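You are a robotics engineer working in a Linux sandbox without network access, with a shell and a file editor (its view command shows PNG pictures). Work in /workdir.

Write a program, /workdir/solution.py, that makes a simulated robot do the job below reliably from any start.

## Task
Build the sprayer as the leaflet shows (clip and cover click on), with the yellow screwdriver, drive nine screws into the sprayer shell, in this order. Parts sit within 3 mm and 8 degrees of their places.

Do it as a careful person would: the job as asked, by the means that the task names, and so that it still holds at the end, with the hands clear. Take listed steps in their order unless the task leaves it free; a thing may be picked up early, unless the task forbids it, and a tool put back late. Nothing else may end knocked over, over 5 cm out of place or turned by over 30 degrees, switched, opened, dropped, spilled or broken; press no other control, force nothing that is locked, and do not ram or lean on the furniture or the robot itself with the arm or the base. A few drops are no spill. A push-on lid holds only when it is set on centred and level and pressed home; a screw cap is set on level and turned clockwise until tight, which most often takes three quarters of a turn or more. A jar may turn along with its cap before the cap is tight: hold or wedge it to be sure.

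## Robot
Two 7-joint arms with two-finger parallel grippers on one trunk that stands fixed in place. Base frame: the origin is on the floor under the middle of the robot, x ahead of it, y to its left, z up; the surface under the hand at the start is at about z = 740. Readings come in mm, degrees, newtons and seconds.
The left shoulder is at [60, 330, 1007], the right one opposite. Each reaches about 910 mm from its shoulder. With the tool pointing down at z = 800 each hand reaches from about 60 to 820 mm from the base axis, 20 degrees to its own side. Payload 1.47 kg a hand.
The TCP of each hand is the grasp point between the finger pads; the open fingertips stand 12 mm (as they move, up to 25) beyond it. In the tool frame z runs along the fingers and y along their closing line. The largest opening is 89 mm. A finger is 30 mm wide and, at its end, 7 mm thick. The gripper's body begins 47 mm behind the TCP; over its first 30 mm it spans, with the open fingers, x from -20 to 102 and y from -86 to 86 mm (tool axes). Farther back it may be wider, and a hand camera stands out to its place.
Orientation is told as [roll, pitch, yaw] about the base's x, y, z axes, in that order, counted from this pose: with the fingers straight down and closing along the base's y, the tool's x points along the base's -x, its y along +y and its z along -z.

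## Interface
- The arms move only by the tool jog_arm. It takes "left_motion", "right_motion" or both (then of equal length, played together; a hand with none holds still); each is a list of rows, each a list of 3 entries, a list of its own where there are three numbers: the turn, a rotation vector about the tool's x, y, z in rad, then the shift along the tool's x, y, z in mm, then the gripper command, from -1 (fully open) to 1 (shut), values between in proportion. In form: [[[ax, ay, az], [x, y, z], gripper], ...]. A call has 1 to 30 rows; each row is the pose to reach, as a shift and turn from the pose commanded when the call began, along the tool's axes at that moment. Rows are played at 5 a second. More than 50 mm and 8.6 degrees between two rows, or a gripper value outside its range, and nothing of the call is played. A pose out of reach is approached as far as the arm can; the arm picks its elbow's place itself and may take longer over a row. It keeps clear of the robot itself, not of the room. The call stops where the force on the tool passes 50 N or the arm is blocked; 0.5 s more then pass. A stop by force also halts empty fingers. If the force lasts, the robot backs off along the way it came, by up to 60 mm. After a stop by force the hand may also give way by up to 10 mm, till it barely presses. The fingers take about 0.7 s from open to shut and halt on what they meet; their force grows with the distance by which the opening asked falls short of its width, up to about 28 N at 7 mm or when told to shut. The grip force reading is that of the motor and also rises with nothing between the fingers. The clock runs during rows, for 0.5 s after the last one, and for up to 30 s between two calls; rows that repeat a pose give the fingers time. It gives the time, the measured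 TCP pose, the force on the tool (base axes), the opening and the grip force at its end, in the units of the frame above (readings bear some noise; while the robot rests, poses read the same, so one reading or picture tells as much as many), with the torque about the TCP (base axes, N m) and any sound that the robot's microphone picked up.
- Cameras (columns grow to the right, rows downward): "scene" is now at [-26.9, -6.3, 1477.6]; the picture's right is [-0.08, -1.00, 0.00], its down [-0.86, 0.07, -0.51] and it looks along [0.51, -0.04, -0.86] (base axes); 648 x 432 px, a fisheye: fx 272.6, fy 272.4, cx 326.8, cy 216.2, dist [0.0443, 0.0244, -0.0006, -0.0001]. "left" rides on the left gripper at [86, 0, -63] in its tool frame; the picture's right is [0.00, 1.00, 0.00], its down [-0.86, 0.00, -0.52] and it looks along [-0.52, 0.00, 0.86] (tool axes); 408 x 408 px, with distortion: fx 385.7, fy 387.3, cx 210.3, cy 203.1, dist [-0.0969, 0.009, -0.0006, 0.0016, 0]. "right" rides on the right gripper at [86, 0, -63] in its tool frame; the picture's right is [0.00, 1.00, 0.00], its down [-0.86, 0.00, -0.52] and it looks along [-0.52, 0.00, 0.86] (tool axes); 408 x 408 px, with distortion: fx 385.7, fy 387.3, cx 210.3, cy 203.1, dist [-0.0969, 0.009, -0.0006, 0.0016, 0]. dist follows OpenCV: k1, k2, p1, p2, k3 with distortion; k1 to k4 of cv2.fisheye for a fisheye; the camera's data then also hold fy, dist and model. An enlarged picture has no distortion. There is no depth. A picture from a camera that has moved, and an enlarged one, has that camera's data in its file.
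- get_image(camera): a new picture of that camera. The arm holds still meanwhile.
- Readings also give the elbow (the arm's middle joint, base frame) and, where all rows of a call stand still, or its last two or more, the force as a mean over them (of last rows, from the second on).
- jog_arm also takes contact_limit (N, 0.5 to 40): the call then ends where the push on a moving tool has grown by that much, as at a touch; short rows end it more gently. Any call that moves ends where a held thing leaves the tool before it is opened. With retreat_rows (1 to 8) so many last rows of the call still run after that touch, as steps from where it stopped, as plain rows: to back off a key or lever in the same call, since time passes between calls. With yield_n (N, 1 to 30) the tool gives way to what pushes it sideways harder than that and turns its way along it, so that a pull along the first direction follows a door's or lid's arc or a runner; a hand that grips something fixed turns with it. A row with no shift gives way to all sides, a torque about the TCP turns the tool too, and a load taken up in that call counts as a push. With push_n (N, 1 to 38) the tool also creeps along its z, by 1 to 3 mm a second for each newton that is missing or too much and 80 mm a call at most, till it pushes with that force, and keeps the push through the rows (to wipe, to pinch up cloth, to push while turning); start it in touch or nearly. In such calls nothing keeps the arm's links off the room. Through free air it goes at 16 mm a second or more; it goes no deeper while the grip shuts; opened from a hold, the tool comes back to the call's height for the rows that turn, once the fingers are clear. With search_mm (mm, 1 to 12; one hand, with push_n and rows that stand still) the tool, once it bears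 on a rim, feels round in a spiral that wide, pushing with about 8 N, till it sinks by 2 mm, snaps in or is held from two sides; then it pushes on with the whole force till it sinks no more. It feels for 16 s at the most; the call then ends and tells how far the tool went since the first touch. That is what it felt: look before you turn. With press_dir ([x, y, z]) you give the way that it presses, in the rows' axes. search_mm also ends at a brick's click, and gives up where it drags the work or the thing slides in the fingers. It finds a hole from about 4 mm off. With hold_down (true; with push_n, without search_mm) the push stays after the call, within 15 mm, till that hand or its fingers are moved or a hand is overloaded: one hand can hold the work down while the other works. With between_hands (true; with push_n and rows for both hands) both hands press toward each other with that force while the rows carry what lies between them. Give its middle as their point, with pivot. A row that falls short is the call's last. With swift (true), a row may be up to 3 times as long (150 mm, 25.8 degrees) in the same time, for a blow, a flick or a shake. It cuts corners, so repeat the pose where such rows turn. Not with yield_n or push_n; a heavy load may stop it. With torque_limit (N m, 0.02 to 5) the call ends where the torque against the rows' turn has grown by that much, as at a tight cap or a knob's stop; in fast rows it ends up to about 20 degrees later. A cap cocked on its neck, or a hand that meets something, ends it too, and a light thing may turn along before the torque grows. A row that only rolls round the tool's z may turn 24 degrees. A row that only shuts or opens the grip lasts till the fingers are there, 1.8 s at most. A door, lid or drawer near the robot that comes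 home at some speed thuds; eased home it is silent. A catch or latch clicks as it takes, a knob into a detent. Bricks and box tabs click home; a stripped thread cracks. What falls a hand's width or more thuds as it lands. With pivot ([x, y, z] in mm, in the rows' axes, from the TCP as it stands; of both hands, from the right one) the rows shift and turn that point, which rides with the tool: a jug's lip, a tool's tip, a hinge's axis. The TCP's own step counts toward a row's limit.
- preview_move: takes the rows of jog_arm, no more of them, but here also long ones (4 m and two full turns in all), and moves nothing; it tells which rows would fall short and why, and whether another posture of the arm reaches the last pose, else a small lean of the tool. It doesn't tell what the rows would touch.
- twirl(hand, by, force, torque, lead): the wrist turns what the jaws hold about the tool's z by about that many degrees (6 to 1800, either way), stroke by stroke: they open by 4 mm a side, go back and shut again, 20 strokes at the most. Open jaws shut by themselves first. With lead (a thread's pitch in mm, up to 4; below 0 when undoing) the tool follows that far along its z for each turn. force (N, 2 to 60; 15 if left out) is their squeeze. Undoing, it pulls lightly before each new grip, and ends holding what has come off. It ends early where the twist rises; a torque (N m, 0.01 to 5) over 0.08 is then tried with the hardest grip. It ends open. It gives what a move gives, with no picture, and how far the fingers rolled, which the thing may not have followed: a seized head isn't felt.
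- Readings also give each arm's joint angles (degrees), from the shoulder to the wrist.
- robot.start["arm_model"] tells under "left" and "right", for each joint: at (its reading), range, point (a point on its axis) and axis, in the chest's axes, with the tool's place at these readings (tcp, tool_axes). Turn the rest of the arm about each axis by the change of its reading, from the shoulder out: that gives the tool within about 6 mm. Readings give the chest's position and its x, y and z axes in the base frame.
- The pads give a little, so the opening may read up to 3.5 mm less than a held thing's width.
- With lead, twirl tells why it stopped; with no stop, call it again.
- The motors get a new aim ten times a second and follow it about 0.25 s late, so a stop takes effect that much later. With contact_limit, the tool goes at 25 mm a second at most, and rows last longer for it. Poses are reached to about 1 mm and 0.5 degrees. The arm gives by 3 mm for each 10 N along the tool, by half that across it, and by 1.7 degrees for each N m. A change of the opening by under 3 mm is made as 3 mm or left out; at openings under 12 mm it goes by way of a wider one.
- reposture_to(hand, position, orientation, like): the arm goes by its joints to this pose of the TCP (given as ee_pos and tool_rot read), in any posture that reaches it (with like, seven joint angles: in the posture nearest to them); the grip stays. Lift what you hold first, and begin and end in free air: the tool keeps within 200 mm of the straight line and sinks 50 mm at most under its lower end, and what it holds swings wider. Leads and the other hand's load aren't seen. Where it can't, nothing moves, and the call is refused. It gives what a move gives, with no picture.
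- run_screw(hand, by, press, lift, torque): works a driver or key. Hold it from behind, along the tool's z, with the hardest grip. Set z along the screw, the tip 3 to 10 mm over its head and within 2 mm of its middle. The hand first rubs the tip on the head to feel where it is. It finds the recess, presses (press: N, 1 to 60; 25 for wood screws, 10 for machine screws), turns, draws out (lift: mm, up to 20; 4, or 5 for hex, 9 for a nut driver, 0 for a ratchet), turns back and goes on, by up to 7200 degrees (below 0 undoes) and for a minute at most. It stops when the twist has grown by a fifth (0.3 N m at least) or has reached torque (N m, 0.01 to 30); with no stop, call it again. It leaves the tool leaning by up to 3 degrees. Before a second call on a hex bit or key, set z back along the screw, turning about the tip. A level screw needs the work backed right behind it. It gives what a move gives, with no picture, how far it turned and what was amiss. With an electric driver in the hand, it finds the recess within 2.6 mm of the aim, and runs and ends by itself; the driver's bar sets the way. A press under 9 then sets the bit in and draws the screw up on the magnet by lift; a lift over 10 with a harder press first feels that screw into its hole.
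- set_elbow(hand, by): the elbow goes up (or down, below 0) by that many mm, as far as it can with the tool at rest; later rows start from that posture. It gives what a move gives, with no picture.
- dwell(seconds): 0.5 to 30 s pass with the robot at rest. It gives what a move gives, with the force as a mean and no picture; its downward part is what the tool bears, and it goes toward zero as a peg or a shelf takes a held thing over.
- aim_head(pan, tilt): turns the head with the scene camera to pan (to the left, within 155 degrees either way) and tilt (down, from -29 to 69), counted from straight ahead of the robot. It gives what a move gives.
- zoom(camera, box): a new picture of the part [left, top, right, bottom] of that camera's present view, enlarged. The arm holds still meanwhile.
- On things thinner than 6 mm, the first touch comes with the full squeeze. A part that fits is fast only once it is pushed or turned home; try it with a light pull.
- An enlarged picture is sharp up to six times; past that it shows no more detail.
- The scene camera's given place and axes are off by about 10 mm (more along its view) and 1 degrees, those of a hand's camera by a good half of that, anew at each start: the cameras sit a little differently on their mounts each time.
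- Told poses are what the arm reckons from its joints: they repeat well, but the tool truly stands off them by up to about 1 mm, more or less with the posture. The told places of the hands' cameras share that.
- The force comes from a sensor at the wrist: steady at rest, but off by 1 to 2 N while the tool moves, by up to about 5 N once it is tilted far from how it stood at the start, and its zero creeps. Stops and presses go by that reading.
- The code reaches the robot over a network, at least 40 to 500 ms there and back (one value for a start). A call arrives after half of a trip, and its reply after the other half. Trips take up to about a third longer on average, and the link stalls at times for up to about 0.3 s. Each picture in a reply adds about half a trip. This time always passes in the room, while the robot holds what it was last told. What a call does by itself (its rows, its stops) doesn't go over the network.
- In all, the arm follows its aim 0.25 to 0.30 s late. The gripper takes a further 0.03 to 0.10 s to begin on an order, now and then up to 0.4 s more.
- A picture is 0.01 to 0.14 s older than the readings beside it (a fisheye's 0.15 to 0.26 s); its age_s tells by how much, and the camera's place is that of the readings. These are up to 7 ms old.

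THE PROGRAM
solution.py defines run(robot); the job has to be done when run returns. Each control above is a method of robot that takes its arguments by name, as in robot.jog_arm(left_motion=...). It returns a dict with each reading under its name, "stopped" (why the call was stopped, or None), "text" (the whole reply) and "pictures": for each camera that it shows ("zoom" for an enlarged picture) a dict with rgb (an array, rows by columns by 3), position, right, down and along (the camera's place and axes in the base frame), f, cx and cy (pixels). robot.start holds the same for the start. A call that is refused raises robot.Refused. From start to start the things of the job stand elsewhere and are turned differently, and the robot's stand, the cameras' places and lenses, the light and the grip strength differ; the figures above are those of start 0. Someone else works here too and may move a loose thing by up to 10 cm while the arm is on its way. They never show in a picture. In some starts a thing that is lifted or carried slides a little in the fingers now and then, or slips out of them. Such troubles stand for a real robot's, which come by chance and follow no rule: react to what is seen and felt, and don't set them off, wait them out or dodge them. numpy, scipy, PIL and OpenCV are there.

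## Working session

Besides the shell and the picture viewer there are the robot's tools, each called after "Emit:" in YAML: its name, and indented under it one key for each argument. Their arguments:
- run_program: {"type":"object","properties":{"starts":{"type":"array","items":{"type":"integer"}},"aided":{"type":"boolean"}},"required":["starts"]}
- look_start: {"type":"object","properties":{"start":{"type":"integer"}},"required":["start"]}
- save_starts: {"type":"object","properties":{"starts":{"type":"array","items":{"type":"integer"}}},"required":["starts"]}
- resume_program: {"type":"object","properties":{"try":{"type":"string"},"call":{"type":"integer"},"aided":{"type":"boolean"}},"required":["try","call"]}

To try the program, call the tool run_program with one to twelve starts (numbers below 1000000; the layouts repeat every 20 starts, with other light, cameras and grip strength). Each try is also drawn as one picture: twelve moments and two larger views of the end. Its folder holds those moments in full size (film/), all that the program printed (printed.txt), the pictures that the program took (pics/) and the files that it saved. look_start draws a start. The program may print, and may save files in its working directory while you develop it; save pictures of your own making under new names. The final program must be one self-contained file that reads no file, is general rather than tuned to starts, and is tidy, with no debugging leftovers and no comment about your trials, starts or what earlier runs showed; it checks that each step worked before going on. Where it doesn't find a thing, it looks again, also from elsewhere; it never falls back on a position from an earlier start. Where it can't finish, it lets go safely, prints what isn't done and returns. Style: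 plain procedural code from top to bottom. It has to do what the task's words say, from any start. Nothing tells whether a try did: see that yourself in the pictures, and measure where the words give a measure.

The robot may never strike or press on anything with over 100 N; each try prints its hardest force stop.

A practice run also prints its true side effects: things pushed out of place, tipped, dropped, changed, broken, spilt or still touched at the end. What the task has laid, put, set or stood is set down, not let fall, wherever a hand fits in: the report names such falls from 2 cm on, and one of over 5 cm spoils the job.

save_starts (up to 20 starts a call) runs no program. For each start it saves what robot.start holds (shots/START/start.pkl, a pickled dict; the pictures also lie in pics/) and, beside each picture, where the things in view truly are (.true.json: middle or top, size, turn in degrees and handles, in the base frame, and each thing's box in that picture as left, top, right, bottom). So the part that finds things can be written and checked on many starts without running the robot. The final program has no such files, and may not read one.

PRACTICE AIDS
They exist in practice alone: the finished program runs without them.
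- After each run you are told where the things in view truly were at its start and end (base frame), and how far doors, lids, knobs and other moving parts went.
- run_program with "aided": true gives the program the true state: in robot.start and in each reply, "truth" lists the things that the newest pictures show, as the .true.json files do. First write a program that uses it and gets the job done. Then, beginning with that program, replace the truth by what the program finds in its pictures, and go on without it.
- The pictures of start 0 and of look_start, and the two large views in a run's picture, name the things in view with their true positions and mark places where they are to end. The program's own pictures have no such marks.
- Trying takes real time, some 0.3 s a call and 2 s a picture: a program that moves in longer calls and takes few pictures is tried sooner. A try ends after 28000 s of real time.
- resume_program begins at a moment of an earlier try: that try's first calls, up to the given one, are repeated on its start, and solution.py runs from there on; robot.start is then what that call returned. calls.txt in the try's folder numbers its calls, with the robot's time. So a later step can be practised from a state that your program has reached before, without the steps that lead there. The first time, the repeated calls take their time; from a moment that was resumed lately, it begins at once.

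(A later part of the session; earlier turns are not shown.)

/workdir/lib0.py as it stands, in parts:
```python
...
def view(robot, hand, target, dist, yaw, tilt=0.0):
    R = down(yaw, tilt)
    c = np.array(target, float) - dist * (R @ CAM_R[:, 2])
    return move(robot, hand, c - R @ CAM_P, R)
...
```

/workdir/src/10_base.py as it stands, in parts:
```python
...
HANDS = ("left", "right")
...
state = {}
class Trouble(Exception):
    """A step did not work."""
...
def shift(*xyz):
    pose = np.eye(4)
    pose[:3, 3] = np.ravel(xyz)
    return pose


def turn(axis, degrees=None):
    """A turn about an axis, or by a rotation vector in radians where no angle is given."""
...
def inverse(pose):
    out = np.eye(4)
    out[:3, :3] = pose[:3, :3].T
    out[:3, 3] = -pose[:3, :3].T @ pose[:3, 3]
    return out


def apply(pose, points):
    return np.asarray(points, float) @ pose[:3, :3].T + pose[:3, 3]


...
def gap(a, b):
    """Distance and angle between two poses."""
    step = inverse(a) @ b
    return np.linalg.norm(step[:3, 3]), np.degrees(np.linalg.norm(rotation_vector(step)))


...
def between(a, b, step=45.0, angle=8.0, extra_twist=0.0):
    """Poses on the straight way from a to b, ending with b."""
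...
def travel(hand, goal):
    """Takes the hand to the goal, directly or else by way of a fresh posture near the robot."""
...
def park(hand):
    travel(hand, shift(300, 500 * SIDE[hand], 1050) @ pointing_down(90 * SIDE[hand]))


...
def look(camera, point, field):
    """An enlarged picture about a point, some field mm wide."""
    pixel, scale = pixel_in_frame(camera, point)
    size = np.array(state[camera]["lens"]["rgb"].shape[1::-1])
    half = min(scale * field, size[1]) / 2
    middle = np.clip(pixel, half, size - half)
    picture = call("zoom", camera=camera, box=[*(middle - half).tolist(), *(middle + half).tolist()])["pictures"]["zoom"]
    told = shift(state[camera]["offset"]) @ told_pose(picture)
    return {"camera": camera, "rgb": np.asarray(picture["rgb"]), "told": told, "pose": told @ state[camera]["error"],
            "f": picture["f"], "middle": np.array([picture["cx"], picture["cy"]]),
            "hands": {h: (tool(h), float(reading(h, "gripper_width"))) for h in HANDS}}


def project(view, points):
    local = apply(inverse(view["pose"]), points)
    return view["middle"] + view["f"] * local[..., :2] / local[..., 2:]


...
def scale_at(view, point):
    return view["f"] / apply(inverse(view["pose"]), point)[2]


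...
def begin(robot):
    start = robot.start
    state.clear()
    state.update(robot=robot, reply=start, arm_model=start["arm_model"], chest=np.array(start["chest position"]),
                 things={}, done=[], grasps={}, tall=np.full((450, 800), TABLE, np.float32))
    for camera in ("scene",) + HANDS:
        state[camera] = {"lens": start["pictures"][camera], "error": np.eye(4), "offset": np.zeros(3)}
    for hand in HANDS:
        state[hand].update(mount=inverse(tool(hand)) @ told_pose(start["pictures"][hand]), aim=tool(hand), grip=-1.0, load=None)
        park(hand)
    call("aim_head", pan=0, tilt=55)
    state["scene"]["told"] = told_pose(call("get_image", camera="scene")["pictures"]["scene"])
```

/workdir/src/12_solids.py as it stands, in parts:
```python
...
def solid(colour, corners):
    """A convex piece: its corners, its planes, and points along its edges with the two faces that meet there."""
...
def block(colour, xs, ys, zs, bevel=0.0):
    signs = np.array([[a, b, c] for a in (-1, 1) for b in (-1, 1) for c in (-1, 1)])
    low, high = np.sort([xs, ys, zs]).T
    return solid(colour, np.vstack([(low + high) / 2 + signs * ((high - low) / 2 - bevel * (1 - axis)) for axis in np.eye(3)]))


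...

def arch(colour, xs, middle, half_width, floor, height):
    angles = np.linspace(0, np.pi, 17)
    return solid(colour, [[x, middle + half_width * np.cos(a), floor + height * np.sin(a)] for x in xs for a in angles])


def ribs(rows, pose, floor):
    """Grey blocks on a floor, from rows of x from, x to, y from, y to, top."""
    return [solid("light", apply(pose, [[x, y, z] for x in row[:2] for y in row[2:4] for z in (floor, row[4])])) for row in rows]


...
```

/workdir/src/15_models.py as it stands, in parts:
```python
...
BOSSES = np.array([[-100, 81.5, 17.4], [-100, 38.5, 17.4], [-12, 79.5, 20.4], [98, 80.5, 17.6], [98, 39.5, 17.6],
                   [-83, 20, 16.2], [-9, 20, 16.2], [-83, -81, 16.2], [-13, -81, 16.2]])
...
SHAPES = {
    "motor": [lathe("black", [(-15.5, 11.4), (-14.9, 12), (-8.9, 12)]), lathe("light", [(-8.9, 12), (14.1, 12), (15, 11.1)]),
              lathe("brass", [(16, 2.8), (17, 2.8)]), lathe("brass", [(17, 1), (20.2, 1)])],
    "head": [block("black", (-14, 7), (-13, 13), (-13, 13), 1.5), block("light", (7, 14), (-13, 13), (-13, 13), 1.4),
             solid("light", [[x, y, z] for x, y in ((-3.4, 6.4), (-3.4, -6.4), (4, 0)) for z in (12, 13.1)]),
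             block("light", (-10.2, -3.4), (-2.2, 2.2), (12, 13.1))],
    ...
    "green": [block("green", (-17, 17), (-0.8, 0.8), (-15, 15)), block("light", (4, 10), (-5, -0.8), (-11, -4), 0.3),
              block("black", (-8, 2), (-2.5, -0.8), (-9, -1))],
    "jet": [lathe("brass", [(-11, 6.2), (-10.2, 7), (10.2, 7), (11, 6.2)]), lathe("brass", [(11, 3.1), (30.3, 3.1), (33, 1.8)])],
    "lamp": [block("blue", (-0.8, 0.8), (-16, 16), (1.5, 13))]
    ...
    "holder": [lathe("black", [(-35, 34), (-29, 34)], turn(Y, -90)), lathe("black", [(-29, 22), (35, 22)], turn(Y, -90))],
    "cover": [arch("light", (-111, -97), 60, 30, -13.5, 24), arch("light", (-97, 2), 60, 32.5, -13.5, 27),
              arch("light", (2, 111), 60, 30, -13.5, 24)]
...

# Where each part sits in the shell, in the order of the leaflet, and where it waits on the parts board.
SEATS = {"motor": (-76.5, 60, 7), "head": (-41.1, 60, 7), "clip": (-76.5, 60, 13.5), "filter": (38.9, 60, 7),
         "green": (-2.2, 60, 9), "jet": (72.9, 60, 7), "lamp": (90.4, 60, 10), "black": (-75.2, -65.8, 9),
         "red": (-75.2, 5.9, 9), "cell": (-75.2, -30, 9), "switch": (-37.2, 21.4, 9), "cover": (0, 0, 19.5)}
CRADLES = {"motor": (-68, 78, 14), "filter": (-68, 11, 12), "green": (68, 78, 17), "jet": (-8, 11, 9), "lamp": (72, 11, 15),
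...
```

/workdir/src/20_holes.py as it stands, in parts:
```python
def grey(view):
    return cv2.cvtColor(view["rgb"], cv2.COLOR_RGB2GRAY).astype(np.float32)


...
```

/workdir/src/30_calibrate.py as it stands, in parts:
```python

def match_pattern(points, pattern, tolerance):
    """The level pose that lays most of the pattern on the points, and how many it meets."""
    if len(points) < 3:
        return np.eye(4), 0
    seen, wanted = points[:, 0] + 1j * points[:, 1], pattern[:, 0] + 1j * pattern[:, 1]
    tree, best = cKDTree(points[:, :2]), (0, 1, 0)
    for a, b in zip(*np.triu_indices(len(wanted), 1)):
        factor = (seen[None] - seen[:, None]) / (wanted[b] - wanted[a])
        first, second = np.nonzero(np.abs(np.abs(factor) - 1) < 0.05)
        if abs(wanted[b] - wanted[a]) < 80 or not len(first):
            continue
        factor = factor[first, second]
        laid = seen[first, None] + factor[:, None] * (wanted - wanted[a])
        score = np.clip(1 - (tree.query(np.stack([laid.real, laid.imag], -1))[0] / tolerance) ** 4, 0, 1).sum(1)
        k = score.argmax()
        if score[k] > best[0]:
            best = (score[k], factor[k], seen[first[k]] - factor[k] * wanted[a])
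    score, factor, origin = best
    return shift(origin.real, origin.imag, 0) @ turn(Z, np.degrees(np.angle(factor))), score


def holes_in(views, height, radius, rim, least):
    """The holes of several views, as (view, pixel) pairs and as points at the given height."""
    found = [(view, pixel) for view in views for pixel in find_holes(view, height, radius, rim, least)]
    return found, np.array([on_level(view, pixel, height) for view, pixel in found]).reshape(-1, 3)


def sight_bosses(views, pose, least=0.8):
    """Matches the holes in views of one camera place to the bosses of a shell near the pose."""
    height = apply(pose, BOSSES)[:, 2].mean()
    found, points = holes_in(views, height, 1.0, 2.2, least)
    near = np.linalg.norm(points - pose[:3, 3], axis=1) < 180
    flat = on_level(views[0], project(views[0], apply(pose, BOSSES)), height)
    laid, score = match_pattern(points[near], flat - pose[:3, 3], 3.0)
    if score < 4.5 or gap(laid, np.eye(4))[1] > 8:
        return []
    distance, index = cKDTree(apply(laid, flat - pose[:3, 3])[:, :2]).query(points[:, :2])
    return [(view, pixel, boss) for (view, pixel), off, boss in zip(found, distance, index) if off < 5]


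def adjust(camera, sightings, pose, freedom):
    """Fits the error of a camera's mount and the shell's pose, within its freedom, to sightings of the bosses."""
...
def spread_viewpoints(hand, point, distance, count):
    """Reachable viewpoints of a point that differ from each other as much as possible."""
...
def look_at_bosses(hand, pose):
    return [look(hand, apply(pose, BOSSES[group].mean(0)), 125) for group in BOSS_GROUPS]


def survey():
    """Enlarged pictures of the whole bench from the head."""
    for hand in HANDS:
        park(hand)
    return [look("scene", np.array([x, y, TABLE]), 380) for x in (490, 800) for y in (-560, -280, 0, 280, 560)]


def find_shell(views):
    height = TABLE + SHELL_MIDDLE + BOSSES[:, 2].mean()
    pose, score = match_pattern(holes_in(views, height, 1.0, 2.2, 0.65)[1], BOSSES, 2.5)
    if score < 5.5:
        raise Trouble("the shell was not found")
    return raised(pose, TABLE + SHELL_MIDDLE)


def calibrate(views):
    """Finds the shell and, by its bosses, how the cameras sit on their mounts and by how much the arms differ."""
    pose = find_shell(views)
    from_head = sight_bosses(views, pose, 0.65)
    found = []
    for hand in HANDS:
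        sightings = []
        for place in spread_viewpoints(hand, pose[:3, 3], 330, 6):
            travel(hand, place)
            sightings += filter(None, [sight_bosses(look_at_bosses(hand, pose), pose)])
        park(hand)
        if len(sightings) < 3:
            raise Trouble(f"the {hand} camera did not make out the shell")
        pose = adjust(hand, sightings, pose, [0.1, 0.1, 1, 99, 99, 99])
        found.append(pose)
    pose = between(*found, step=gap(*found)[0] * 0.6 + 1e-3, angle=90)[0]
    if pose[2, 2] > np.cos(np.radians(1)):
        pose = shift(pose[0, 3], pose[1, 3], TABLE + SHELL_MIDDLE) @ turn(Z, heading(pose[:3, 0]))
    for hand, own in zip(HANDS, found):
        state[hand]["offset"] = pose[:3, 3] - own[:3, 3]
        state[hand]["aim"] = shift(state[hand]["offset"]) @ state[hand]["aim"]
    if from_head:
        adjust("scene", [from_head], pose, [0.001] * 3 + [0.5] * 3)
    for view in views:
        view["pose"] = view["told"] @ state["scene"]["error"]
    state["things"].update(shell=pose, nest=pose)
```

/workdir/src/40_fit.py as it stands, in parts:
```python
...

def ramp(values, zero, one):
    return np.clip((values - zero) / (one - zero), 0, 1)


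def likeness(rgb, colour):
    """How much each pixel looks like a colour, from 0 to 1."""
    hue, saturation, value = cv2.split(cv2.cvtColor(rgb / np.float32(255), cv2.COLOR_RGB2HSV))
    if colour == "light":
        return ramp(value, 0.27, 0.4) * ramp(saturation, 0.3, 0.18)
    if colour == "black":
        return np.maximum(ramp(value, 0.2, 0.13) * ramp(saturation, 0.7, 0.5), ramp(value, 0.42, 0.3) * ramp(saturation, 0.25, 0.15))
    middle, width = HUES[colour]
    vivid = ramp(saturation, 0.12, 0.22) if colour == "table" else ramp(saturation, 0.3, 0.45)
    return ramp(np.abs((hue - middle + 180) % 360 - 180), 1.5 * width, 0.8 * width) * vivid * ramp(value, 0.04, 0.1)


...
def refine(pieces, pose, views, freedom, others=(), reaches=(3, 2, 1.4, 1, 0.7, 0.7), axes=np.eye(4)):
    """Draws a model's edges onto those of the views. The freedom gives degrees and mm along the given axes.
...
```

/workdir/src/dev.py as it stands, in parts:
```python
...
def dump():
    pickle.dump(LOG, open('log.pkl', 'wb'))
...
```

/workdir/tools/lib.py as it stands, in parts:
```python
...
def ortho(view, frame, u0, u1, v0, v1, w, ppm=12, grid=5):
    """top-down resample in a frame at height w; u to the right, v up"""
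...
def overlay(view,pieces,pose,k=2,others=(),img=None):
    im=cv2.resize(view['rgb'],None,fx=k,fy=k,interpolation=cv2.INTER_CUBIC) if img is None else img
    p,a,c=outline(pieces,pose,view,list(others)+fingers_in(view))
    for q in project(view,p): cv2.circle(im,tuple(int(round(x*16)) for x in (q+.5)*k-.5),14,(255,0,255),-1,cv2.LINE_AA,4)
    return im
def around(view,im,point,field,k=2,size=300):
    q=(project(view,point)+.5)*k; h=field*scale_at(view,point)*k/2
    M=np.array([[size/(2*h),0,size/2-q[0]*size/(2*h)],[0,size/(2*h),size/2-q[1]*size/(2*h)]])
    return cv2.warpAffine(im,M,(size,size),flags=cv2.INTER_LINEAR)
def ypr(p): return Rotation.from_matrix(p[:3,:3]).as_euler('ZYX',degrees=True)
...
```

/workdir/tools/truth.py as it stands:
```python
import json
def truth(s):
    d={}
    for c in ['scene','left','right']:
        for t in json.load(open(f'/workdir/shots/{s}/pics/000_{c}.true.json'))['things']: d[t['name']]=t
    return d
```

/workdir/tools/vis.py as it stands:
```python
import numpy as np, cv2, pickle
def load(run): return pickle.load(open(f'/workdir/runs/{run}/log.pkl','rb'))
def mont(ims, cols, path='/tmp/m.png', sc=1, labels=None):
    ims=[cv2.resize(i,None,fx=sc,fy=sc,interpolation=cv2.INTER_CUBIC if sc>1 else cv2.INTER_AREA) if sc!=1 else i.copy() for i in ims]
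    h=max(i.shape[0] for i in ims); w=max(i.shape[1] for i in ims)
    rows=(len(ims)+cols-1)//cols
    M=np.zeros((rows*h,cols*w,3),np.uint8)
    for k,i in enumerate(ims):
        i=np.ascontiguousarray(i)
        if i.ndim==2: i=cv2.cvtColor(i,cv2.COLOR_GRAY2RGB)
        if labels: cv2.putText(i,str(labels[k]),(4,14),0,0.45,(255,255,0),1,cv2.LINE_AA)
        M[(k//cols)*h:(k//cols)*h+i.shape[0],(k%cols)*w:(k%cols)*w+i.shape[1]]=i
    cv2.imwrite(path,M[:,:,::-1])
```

View /tmp/m.png

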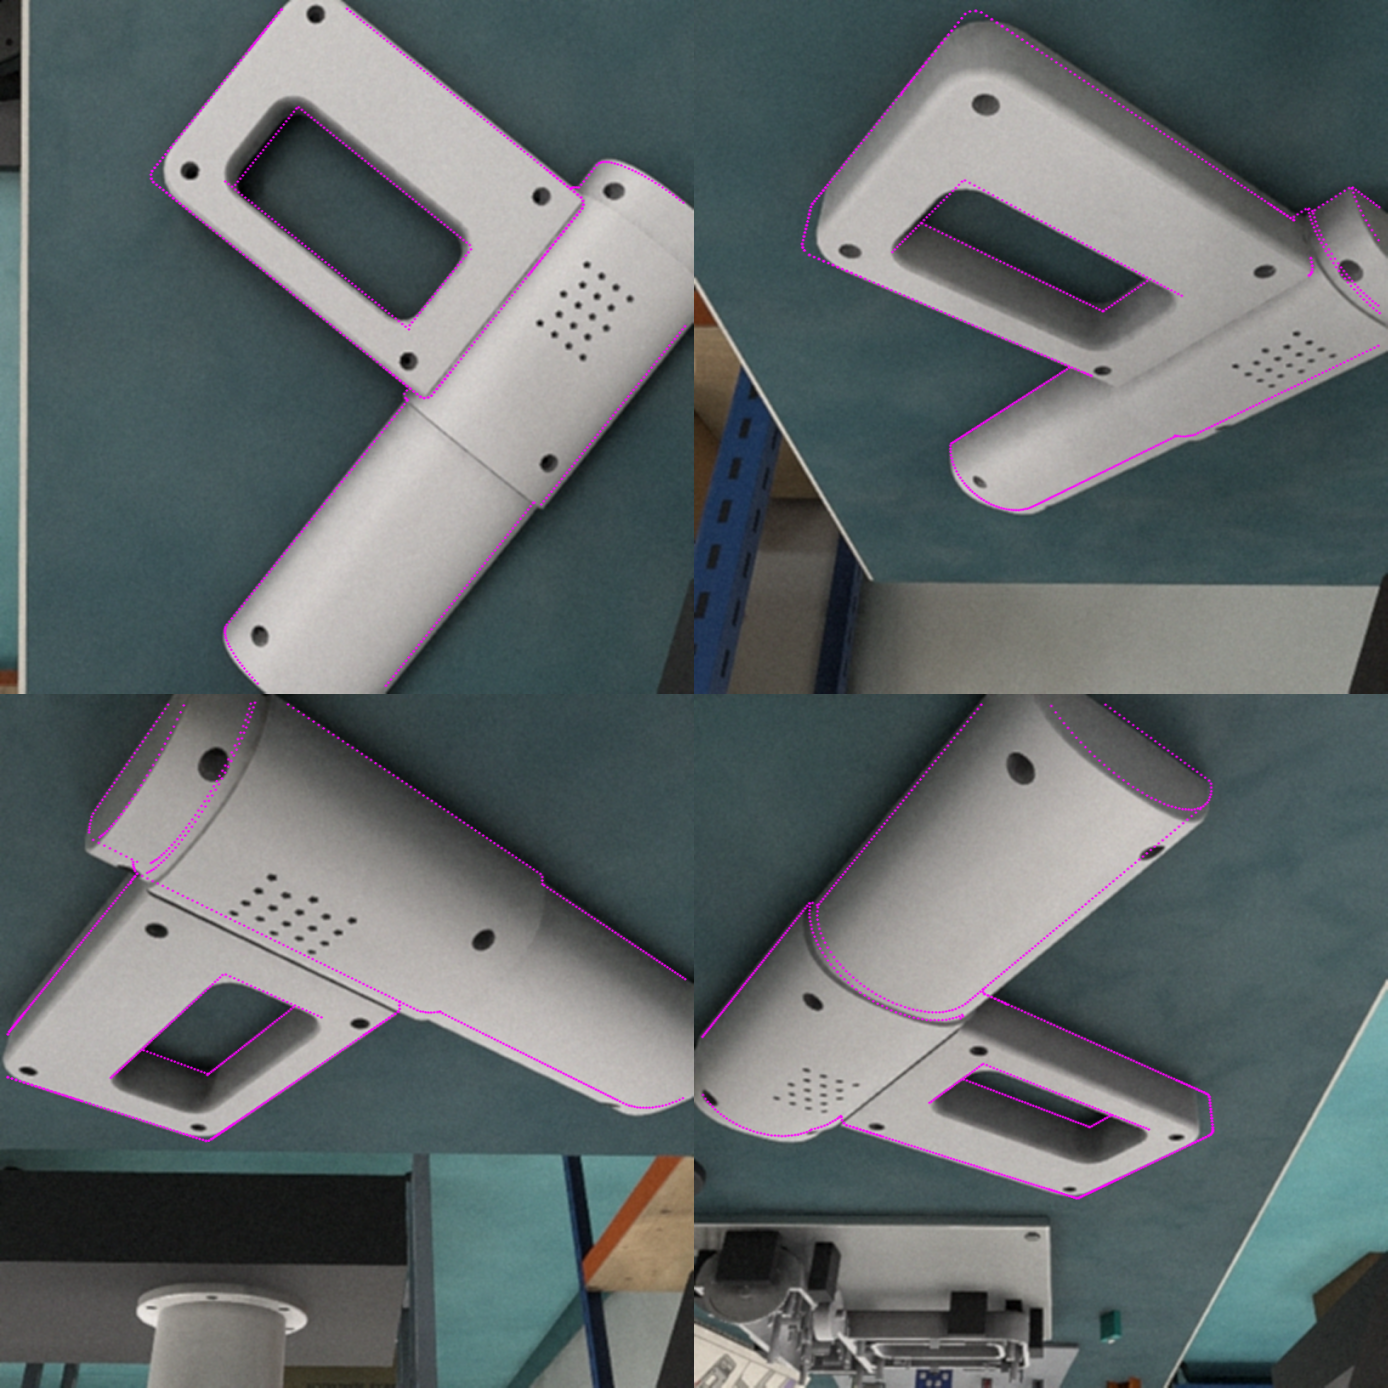

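```bash
cd /workdir; cat > /tmp/b.py <<'E'
exec(open('/workdir/tools/lib.py').read())
from truth import truth
def blobs(view,point):
    sc=scale_at(view,point); im=cv2.GaussianBlur(grey(view),(0,0),0.7)
    k=2*int(5*sc)+1
    bg=cv2.morphologyEx(im,cv2.MORPH_CLOSE,cv2.getStructuringElement(cv2.MORPH_ELLIPSE,(k,k)))
    n,lab,stats,cen=cv2.connectedComponentsWithStats((im<0.68*bg).astype(np.uint8))
    a=stats[:,4]/sc**2
    ok=(a>12)&(a<60)&(stats[:,2:4].max(1)<11*sc)
    return cen[ok],a[ok]
W=BOSSES.copy(); W[:,2]=[5,5,8,5,5,6.5,6.5,6.5,6.5]
sets=[]
L=load('011_start0'); sets.append((0,[v for v in L if 'cover' in v['tag']]))
for s in (21,23,25,26,27,28,29,30): sets.append((s%20,[v for v in load('013_start%d'%s) if v['tag']=='cover']))
obs=[];P0=[]
for k,(s,vs) in enumerate(sets):
    t=truth(s)['sprayer cover']; p=shift(t['centre'][0],t['centre'][1],753.5)@turn(Z,t['yaw']); P0.append(p)
    for v in vs:
        c,a=blobs(v,p[:3,3])
        q=project(v,apply(p,W))
        for j in range(9):
            if len(c)==0: continue
            d=np.linalg.norm(c-q[j],axis=1); i=d.argmin()
            n=np.array([0,(W[j,1]-60)/25 if j<5 else 0,1]); n/=np.linalg.norm(n); e=apply(inverse(p),v['pose'][:3,3])-W[j]; e/=np.linalg.norm(e)
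            if d[i]<7*scale_at(v,p[:3,3]) and n@e>0.5: obs.append((k,v,j,c[i],a[i],n@e))
def res(x,free=False):
    w=W.copy(); w[:,2]=x[:9]; 
    if free: w[:,:2]+=x[-18:].reshape(9,2)
    r=[]
    for k,v,j,c,a,_ in obs:
        y=x[9+4*k:13+4*k]; p=shift(y[:3])@P0[k]@turn(Z,y[3]); pt=apply(p,w[j])
        r.append((project(v,pt)-c)/scale_at(v,pt))
    return np.concatenate(r+[x[11:9+4*len(sets):4]*1.0]+([x[-18:]*0.3] if free else []))
x=least_squares(res,np.r_[W[:,2],np.zeros(4*len(sets))],loss='soft_l1',f_scale=0.4); print(len(obs),x.x[:9],np.median(np.abs(x.fun))); print(x.x[9:].reshape(-1,4))
x=least_squares(res,np.r_[x.x,np.zeros(18)],loss='soft_l1',f_scale=0.4,args=(True,)); print(x.x[:9],x.x[-18:].reshape(9,2).T,np.median(np.abs(x.fun)))
print(np.percentile([o[4]/o[5] for o in obs],[5,50,95]))
pickle.dump([shift(x.x[9+4*k:12+4*k])@P0[k]@turn(Z,x.x[12+4*k]) for k in range(len(sets))],open('/tmp/cp.pkl','wb'))
p=shift(x.x[9:12])@P0[0]@turn(Z,x.x[12])
vs=sets[0][1]
mont([ortho(vs[0],p,-120,120,-100,100,6.5,3),ortho(vs[0],p,-120,120,-100,100,-13.5,3),ortho(vs[3],p,-120,120,-100,100,-13.5,3),ortho(vs[2],p,-120,120,-100,100,-13.5,3)],2,'/tmp/m.png')
E
python3 /tmp/b.py
```

```text
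Traceback (most recent call last):
  File "/tmp/b.py", line 24, in <module>
    n=np.array([0,(W[j,1]-60)/25 if j<5 else 0,1]); n/=np.linalg.norm(n); e=apply(inverse(p),v['pose'][:3,3])-W[j]; e/=np.linalg.norm(e)
                                                    ^^^^^^^^^^^^^^^^^^^^
numpy._core._exceptions._UFuncOutputCastingError: Cannot cast ufunc 'divide' output from dtype('float64') to dtype('int64') with casting rule 'same_kind'
```

View /tmp/m.png

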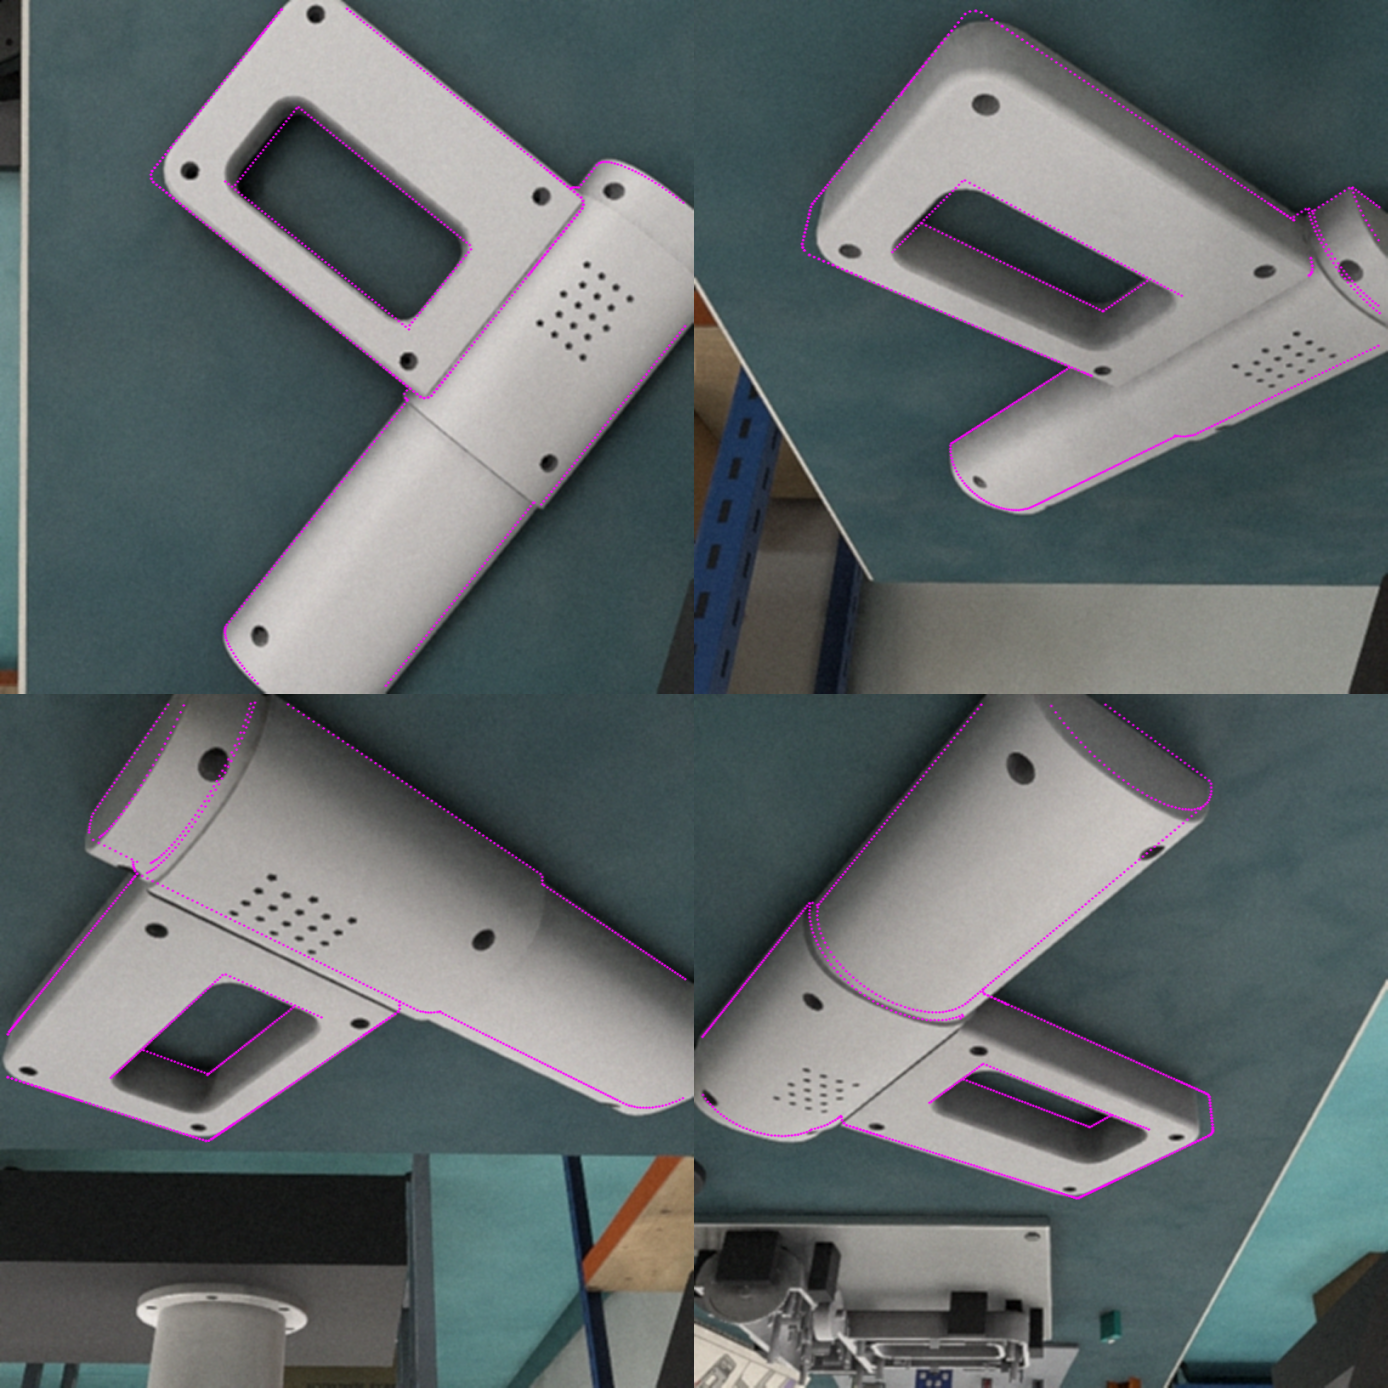

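```bash
cd /workdir; sed -i 's|if j<5 else 0,1\])|if j<5 else 0,1.0])|' /tmp/b.py; python3 /tmp/b.py
```

```text
113 [ 7.5   7.45 10.53  7.43  7.31  6.52  6.46  6.59  6.6 ] 0.10908017178447184
[[ 0.22  0.57  0.74 -0.49]
 [-0.46 -0.36  0.35 -0.41]
 [ 0.   -0.33 -0.02  0.26]
 [-0.07 -0.04 -0.55 -0.12]
 [ 0.47  0.29  0.11 -0.12]
 [ 0.85  0.3  -0.35 -0.58]
 [-0.17 -0.02 -0.13  0.32]
 [-0.14  1.17  0.07 -0.15]
 [ 0.62  0.43 -0.06 -0.13]]
[ 7.78  7.55 10.64  7.53  7.32  6.49  6.45  6.56  6.57] [[ 0.11  0.07 -0.04  0.04 -0.   -0.06 -0.05 -0.06 -0.  ]
 [ 0.2  -0.18  0.12  0.16 -0.05 -0.03 -0.05 -0.03 -0.12]] 0.09464064740344869
[23.71 35.98 69.87]
```

View /tmp/m.png

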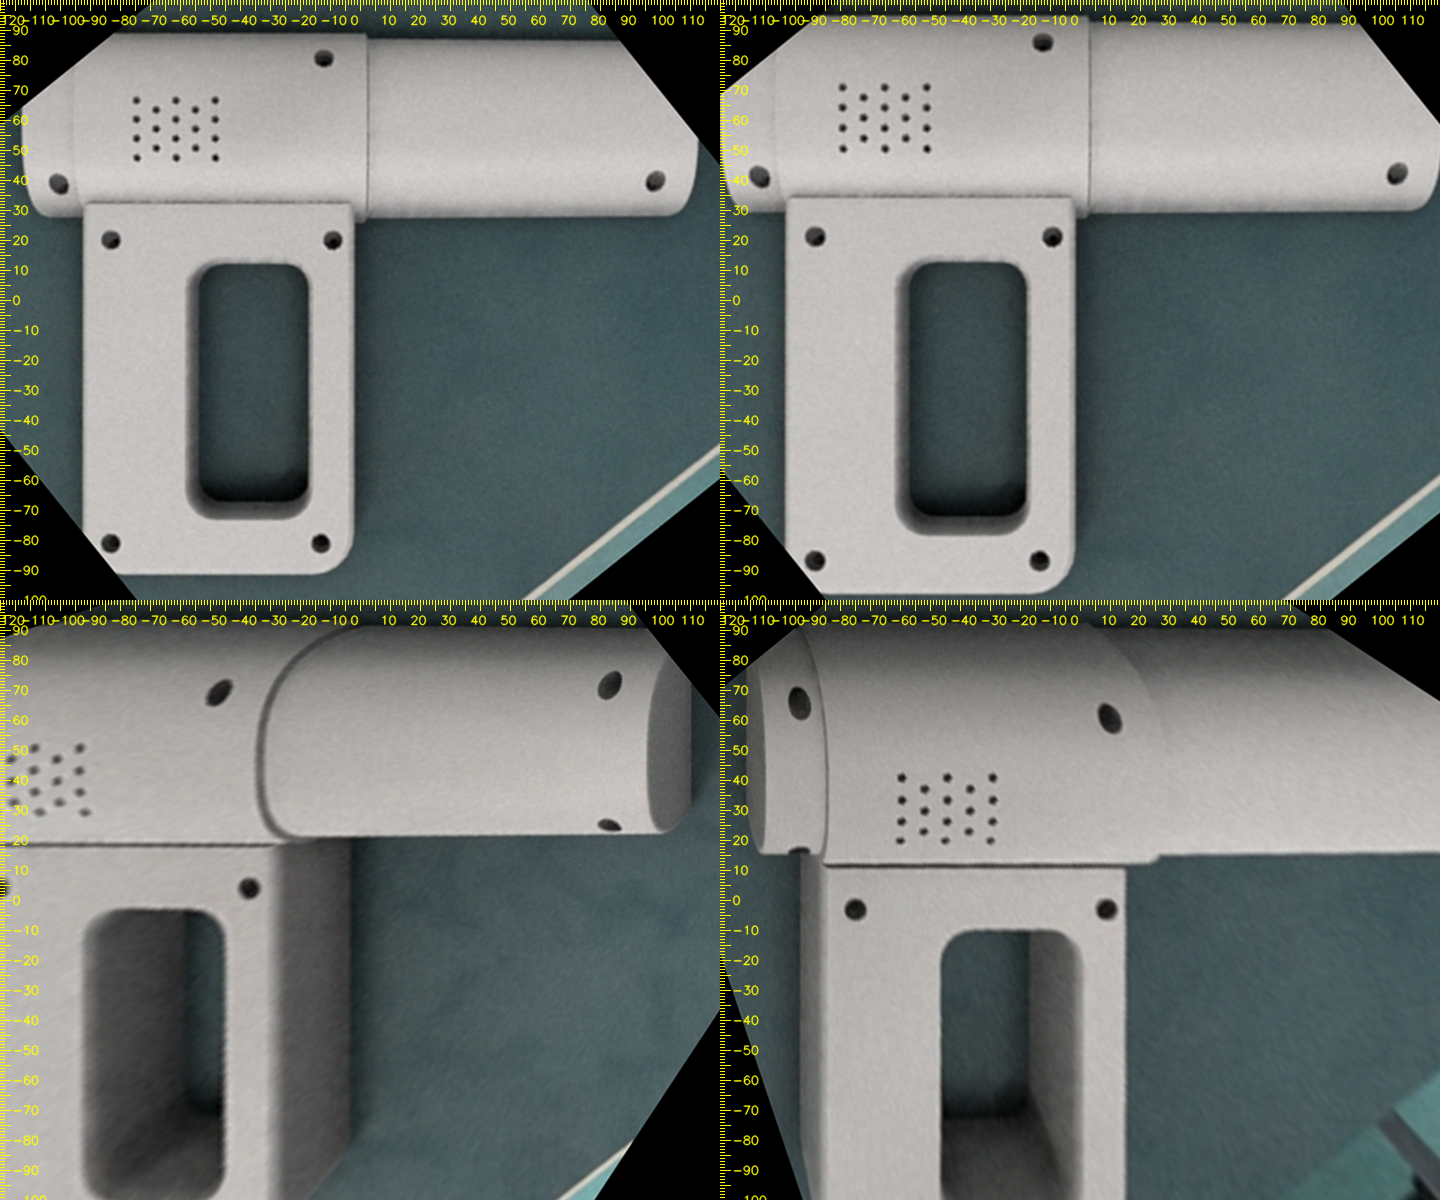

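```bash
cd /workdir
python3 - <<'E'
def sub(p,a,b,n=1):
    s=open(p).read(); assert a in s,(p,a); open(p,'w').write(s.replace(a,b) if n==0 else s.replace(a,b,n))
def cut(p,a,b,new):
    s=open(p).read(); i=s.index(a); j=s.index(b,i) if b else len(s); open(p,'w').write(s[:i]+new+s[j:])

# white balance
sub('src/10_base.py','''    return {"camera": camera, "rgb": np.asarray(picture["rgb"]), "told"''','''    rgb = np.clip(np.asarray(picture["rgb"]) * state[camera]["gains"], 0, 255).astype(np.uint8)
    return {"camera": camera, "rgb": rgb, "told"''')
sub('src/10_base.py','''"error": np.eye(4), "offset": np.zeros(3)}''','''"error": np.eye(4), "offset": np.zeros(3), "gains": np.ones(3)}''')

# arch as a superellipse
cut('src/12_solids.py','def arch(','def ribs(','''def arch(colour, xs, middle, half_width, floor, height):
    """A vault along x with full shoulders."""
    angles = np.linspace(0.01, np.pi - 0.01, 21)
    across, up = np.sign(np.cos(angles)) * np.abs(np.cos(angles)) ** 0.6, np.sin(angles) ** 0.6
    return solid(colour, [[x, middle + half_width * a, floor + height * b] for x in xs for a, b in [(1, 0), (-1, 0), *zip(across, up)]])


''')
p='src/15_models.py'
cut(p,'    "cover": [arch(','# Where each part sits','''    "cover": [arch("light", (-111, -94), 60, 30, -13.5, 24), arch("light", (-94, 2), 60, 32.5, -13.5, 27),
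              arch("light", (2, 111), 60, 30, -13.5, 24), block("light", (-92, -56), (-80, 32), (-13.5, 6.5)),
              block("light", (-17, -2), (-80, 32), (-13.5, 6.5)), block("light", (-56, -17), (12, 32), (-13.5, 6.5)),
              solid("light", [[-47 + side * x, y, z] for side in (-1, 1) for z in (-13.5, 6.5)
                              for x, y in ((45, -72), (45, -80), (43.5, -86), (39, -90.5), (33, -92))])],
}
WELLS = np.column_stack([BOSSES[:, :2], [7.5, 7.5, 10.5, 7.5, 7.5, 6.5, 6.5, 6.5, 6.5]])

''')
sub(p,'''block("black", (-8, 2), (-2.5, -0.8), (-9, -1))],''','''block("black", (-8, 2), (-2.5, -0.8), (-9, -1))]
             + [block("brass", (x - 1.5, x + 1.5), (-0.9, -0.7), (8, 13)) for x in np.linspace(-12.5, 12.5, 6)],''')
sub(p,'"lamp": (90.4, 60, 10), "black": (-75.2, -65.8, 9)','"lamp": (90.4, 60, 9.5), "black": (-75.2, -65.8, 5.4)')
sub(p,'"red": (-75.2, 5.9, 9), "cell": (-75.2, -30, 9), "switch": (-37.2, 21.4, 9)','"red": (-75.2, 5.9, 5.4), "cell": (-75.2, -30, 8.8), "switch": (-37.2, 21.4, 8.8)')

p='src/40_fit.py'
cut(p,'HUES = ','def ramp','''# Hue, its spread, and the least saturation.
HUES = {"red": (0, 11, 0.4), "orange": (24, 8, 0.45), "brass": (41, 9, 0.4), "yellow": (46, 9, 0.45), "green": (137, 18, 0.2),
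        "teal": (175, 7, 0.48), "table": (190, 16, 0.18), "blue": (227, 14, 0.26), "purple": (260, 16, 0.35)}


''')
cut(p,'    middle, width = HUES','    return ramp(np.abs((hue','''    middle, width, least = HUES[colour]
    vivid = ramp(saturation, 0.75 * least, 1.15 * least)
''')

p='src/30_calibrate.py'
cut(p,'def match_pattern','def holes_in','''def match_pattern(points, pattern, tolerance):
    """Lays most of a flat pattern on the points. Returns how many it meets, its level pose and where its points fall."""
    seen, wanted = points[:, 0] + 1j * points[:, 1], pattern[:, 0] + 1j * pattern[:, 1]
    tree, best = cKDTree(points[:, :2]), (0, 1, 0)
    for a, b in zip(*np.triu_indices(len(wanted), 1)):
        factor = (seen[None] - seen[:, None]) / (wanted[b] - wanted[a])
        first, second = np.nonzero(np.abs(np.abs(factor) - 1) < 0.09)
        if abs(wanted[b] - wanted[a]) < 80 or not len(first):
            continue
        factor = factor[first, second]
        laid = seen[first, None] + factor[:, None] * (wanted - wanted[a])
        score = np.clip(1 - (tree.query(np.stack([laid.real, laid.imag], -1))[0] / tolerance) ** 4, 0, 1).sum(1)
        k = score.argmax()
        if score[k] > best[0]:
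            best = (score[k], factor[k], seen[first[k]] - factor[k] * wanted[a])
    score, factor, origin = best
    laid = origin + factor * wanted
    return score, shift(origin.real, origin.imag, 0) @ turn(Z, np.degrees(np.angle(factor))), np.column_stack([laid.real, laid.imag])


''')
cut(p,'    laid, score = match_pattern(points[near]','    return [(view, pixel, boss)','''    score, turned, laid = match_pattern(points[near], flat - pose[:3, 3], 4.0)
    if score < 4.5 or gap(turned, np.eye(4))[1] > 8:
        return []
    distance, index = cKDTree(laid).query(points[:, :2])
''')
sub(p,'pose, score = match_pattern(holes_in(views, height, 1.0, 2.2, 0.65)[1], BOSSES, 2.5)','score, pose, _ = match_pattern(holes_in(views, height, 1.0, 2.2, 0.65)[1], BOSSES, 2.5)')
sub(p,'for x in (490, 800) for y','for x in (440, 750) for y')
cut(p,'def calibrate(views):','    pose = between(','''def balance(camera, views):
    """Sets a camera's gains so that the grey shell in the views comes out neutral."""
    pixels = np.vstack([view["rgb"].reshape(-1, 3) for view in views]).astype(float)
    high = pixels.max(1)
    pixels = pixels[(high > 100) & (high < 237) & (pixels.min(1) > 0.75 * high)]
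    state[camera]["gains"] = state[camera]["gains"] / np.median(pixels / pixels.mean(1, keepdims=True), axis=0)


def calibrate():
    """Finds the shell and, by its bosses, how the cameras sit on their mounts and by how much the arms differ."""
    pose = find_shell(survey())
    views = [look("scene", pose[:3, 3], 290)]
    from_head = sight_bosses(views, pose, 0.65)
    balance("scene", views)
    found = []
    for hand in HANDS:
        sightings = []
        for place in spread_viewpoints(hand, pose[:3, 3], 330, 6):
            travel(hand, place)
            sightings += filter(None, [sight_bosses(look_at_bosses(hand, pose), pose)])
        park(hand)
        if len(sightings) < 3:
            raise Trouble(f"the {hand} camera did not make out the shell")
        balance(hand, [group[0][0] for group in sightings])
        pose = adjust(hand, sightings, pose, [0.1, 0.1, 1, 99, 99, 99])
        found.append(pose)
''')
sub(p,'''    for view in views:
        view["pose"] = view["told"] @ state["scene"]["error"]
''','')
E
cat > /tmp/b.py <<'E'
exec(open('/workdir/tools/lib.py').read())
P=pickle.load(open('/tmp/cp.pkl','rb'))
L=load('011_start0'); vs=[v for v in L if 'cover' in v['tag']]
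p=P[0]
print(refine(SHAPES['cover'],p,vs,np.array([1,1,5,5,5,3.])))
ims=[cv2.resize(overlay(v,SHAPES['cover'],p),(400,400)) for v in vs[1:]]
for s,n in ((23,'green'),(25,'green'),(29,'green'),(21,'switch'),(28,'switch'),(30,'lamp'),(26,'lamp')):
    L=load('013_start%d'%s); st=L[-1]['state']; vs=[v for v in L if v['tag']==n]
    p,sh=refine(SHAPES[n],st['things'][n],vs,np.array([2,2,5,3,3,2.]))
    print(s,n,sh,p[:3,3],ypr(p))
    for v in vs[:1+(s in (21,29))]: ims.append(around(v,overlay(v,SHAPES[n],p,3),p[:3,3],44,3,400))
mont(ims,4,'/tmp/m.png')
E
python3 /tmp/b.py
```

```text
(array([[  -0.63,    0.78,   -0.  ,  447.87],
       [  -0.78,   -0.63,   -0.  , -425.96],
       [  -0.  ,    0.  ,    1.  ,  753.65],
       [   0.  ,    0.  ,    0.  ,    1.  ]]), np.float64(0.44407257224682345))
23 green 0.8856901008582851 [641.93  56.13 763.72] [-89.28  -0.1    0.34]
25 green 0.92636119136869 [558.32 110.12 763.7 ] [-90.83  -0.17  -0.25]
29 green 0.9356218376175541 [501.14 212.34 762.58] [-86.31   0.23   0.3 ]
21 switch 0.8306821607984602 [553.24 365.96 752.08] [72.79  0.35  1.44]
28 switch 0.9875255368167051 [ 523.39 -125.38  750.27] [106.71   0.01   0.05]
30 lamp 0.8156100822240566 [532.35  97.33 761.95] [-105.27    0.65    0.22]
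26 lamp 0.8530382104553619 [559.08  67.67 761.67] [-75.31  -0.26   0.13]
```

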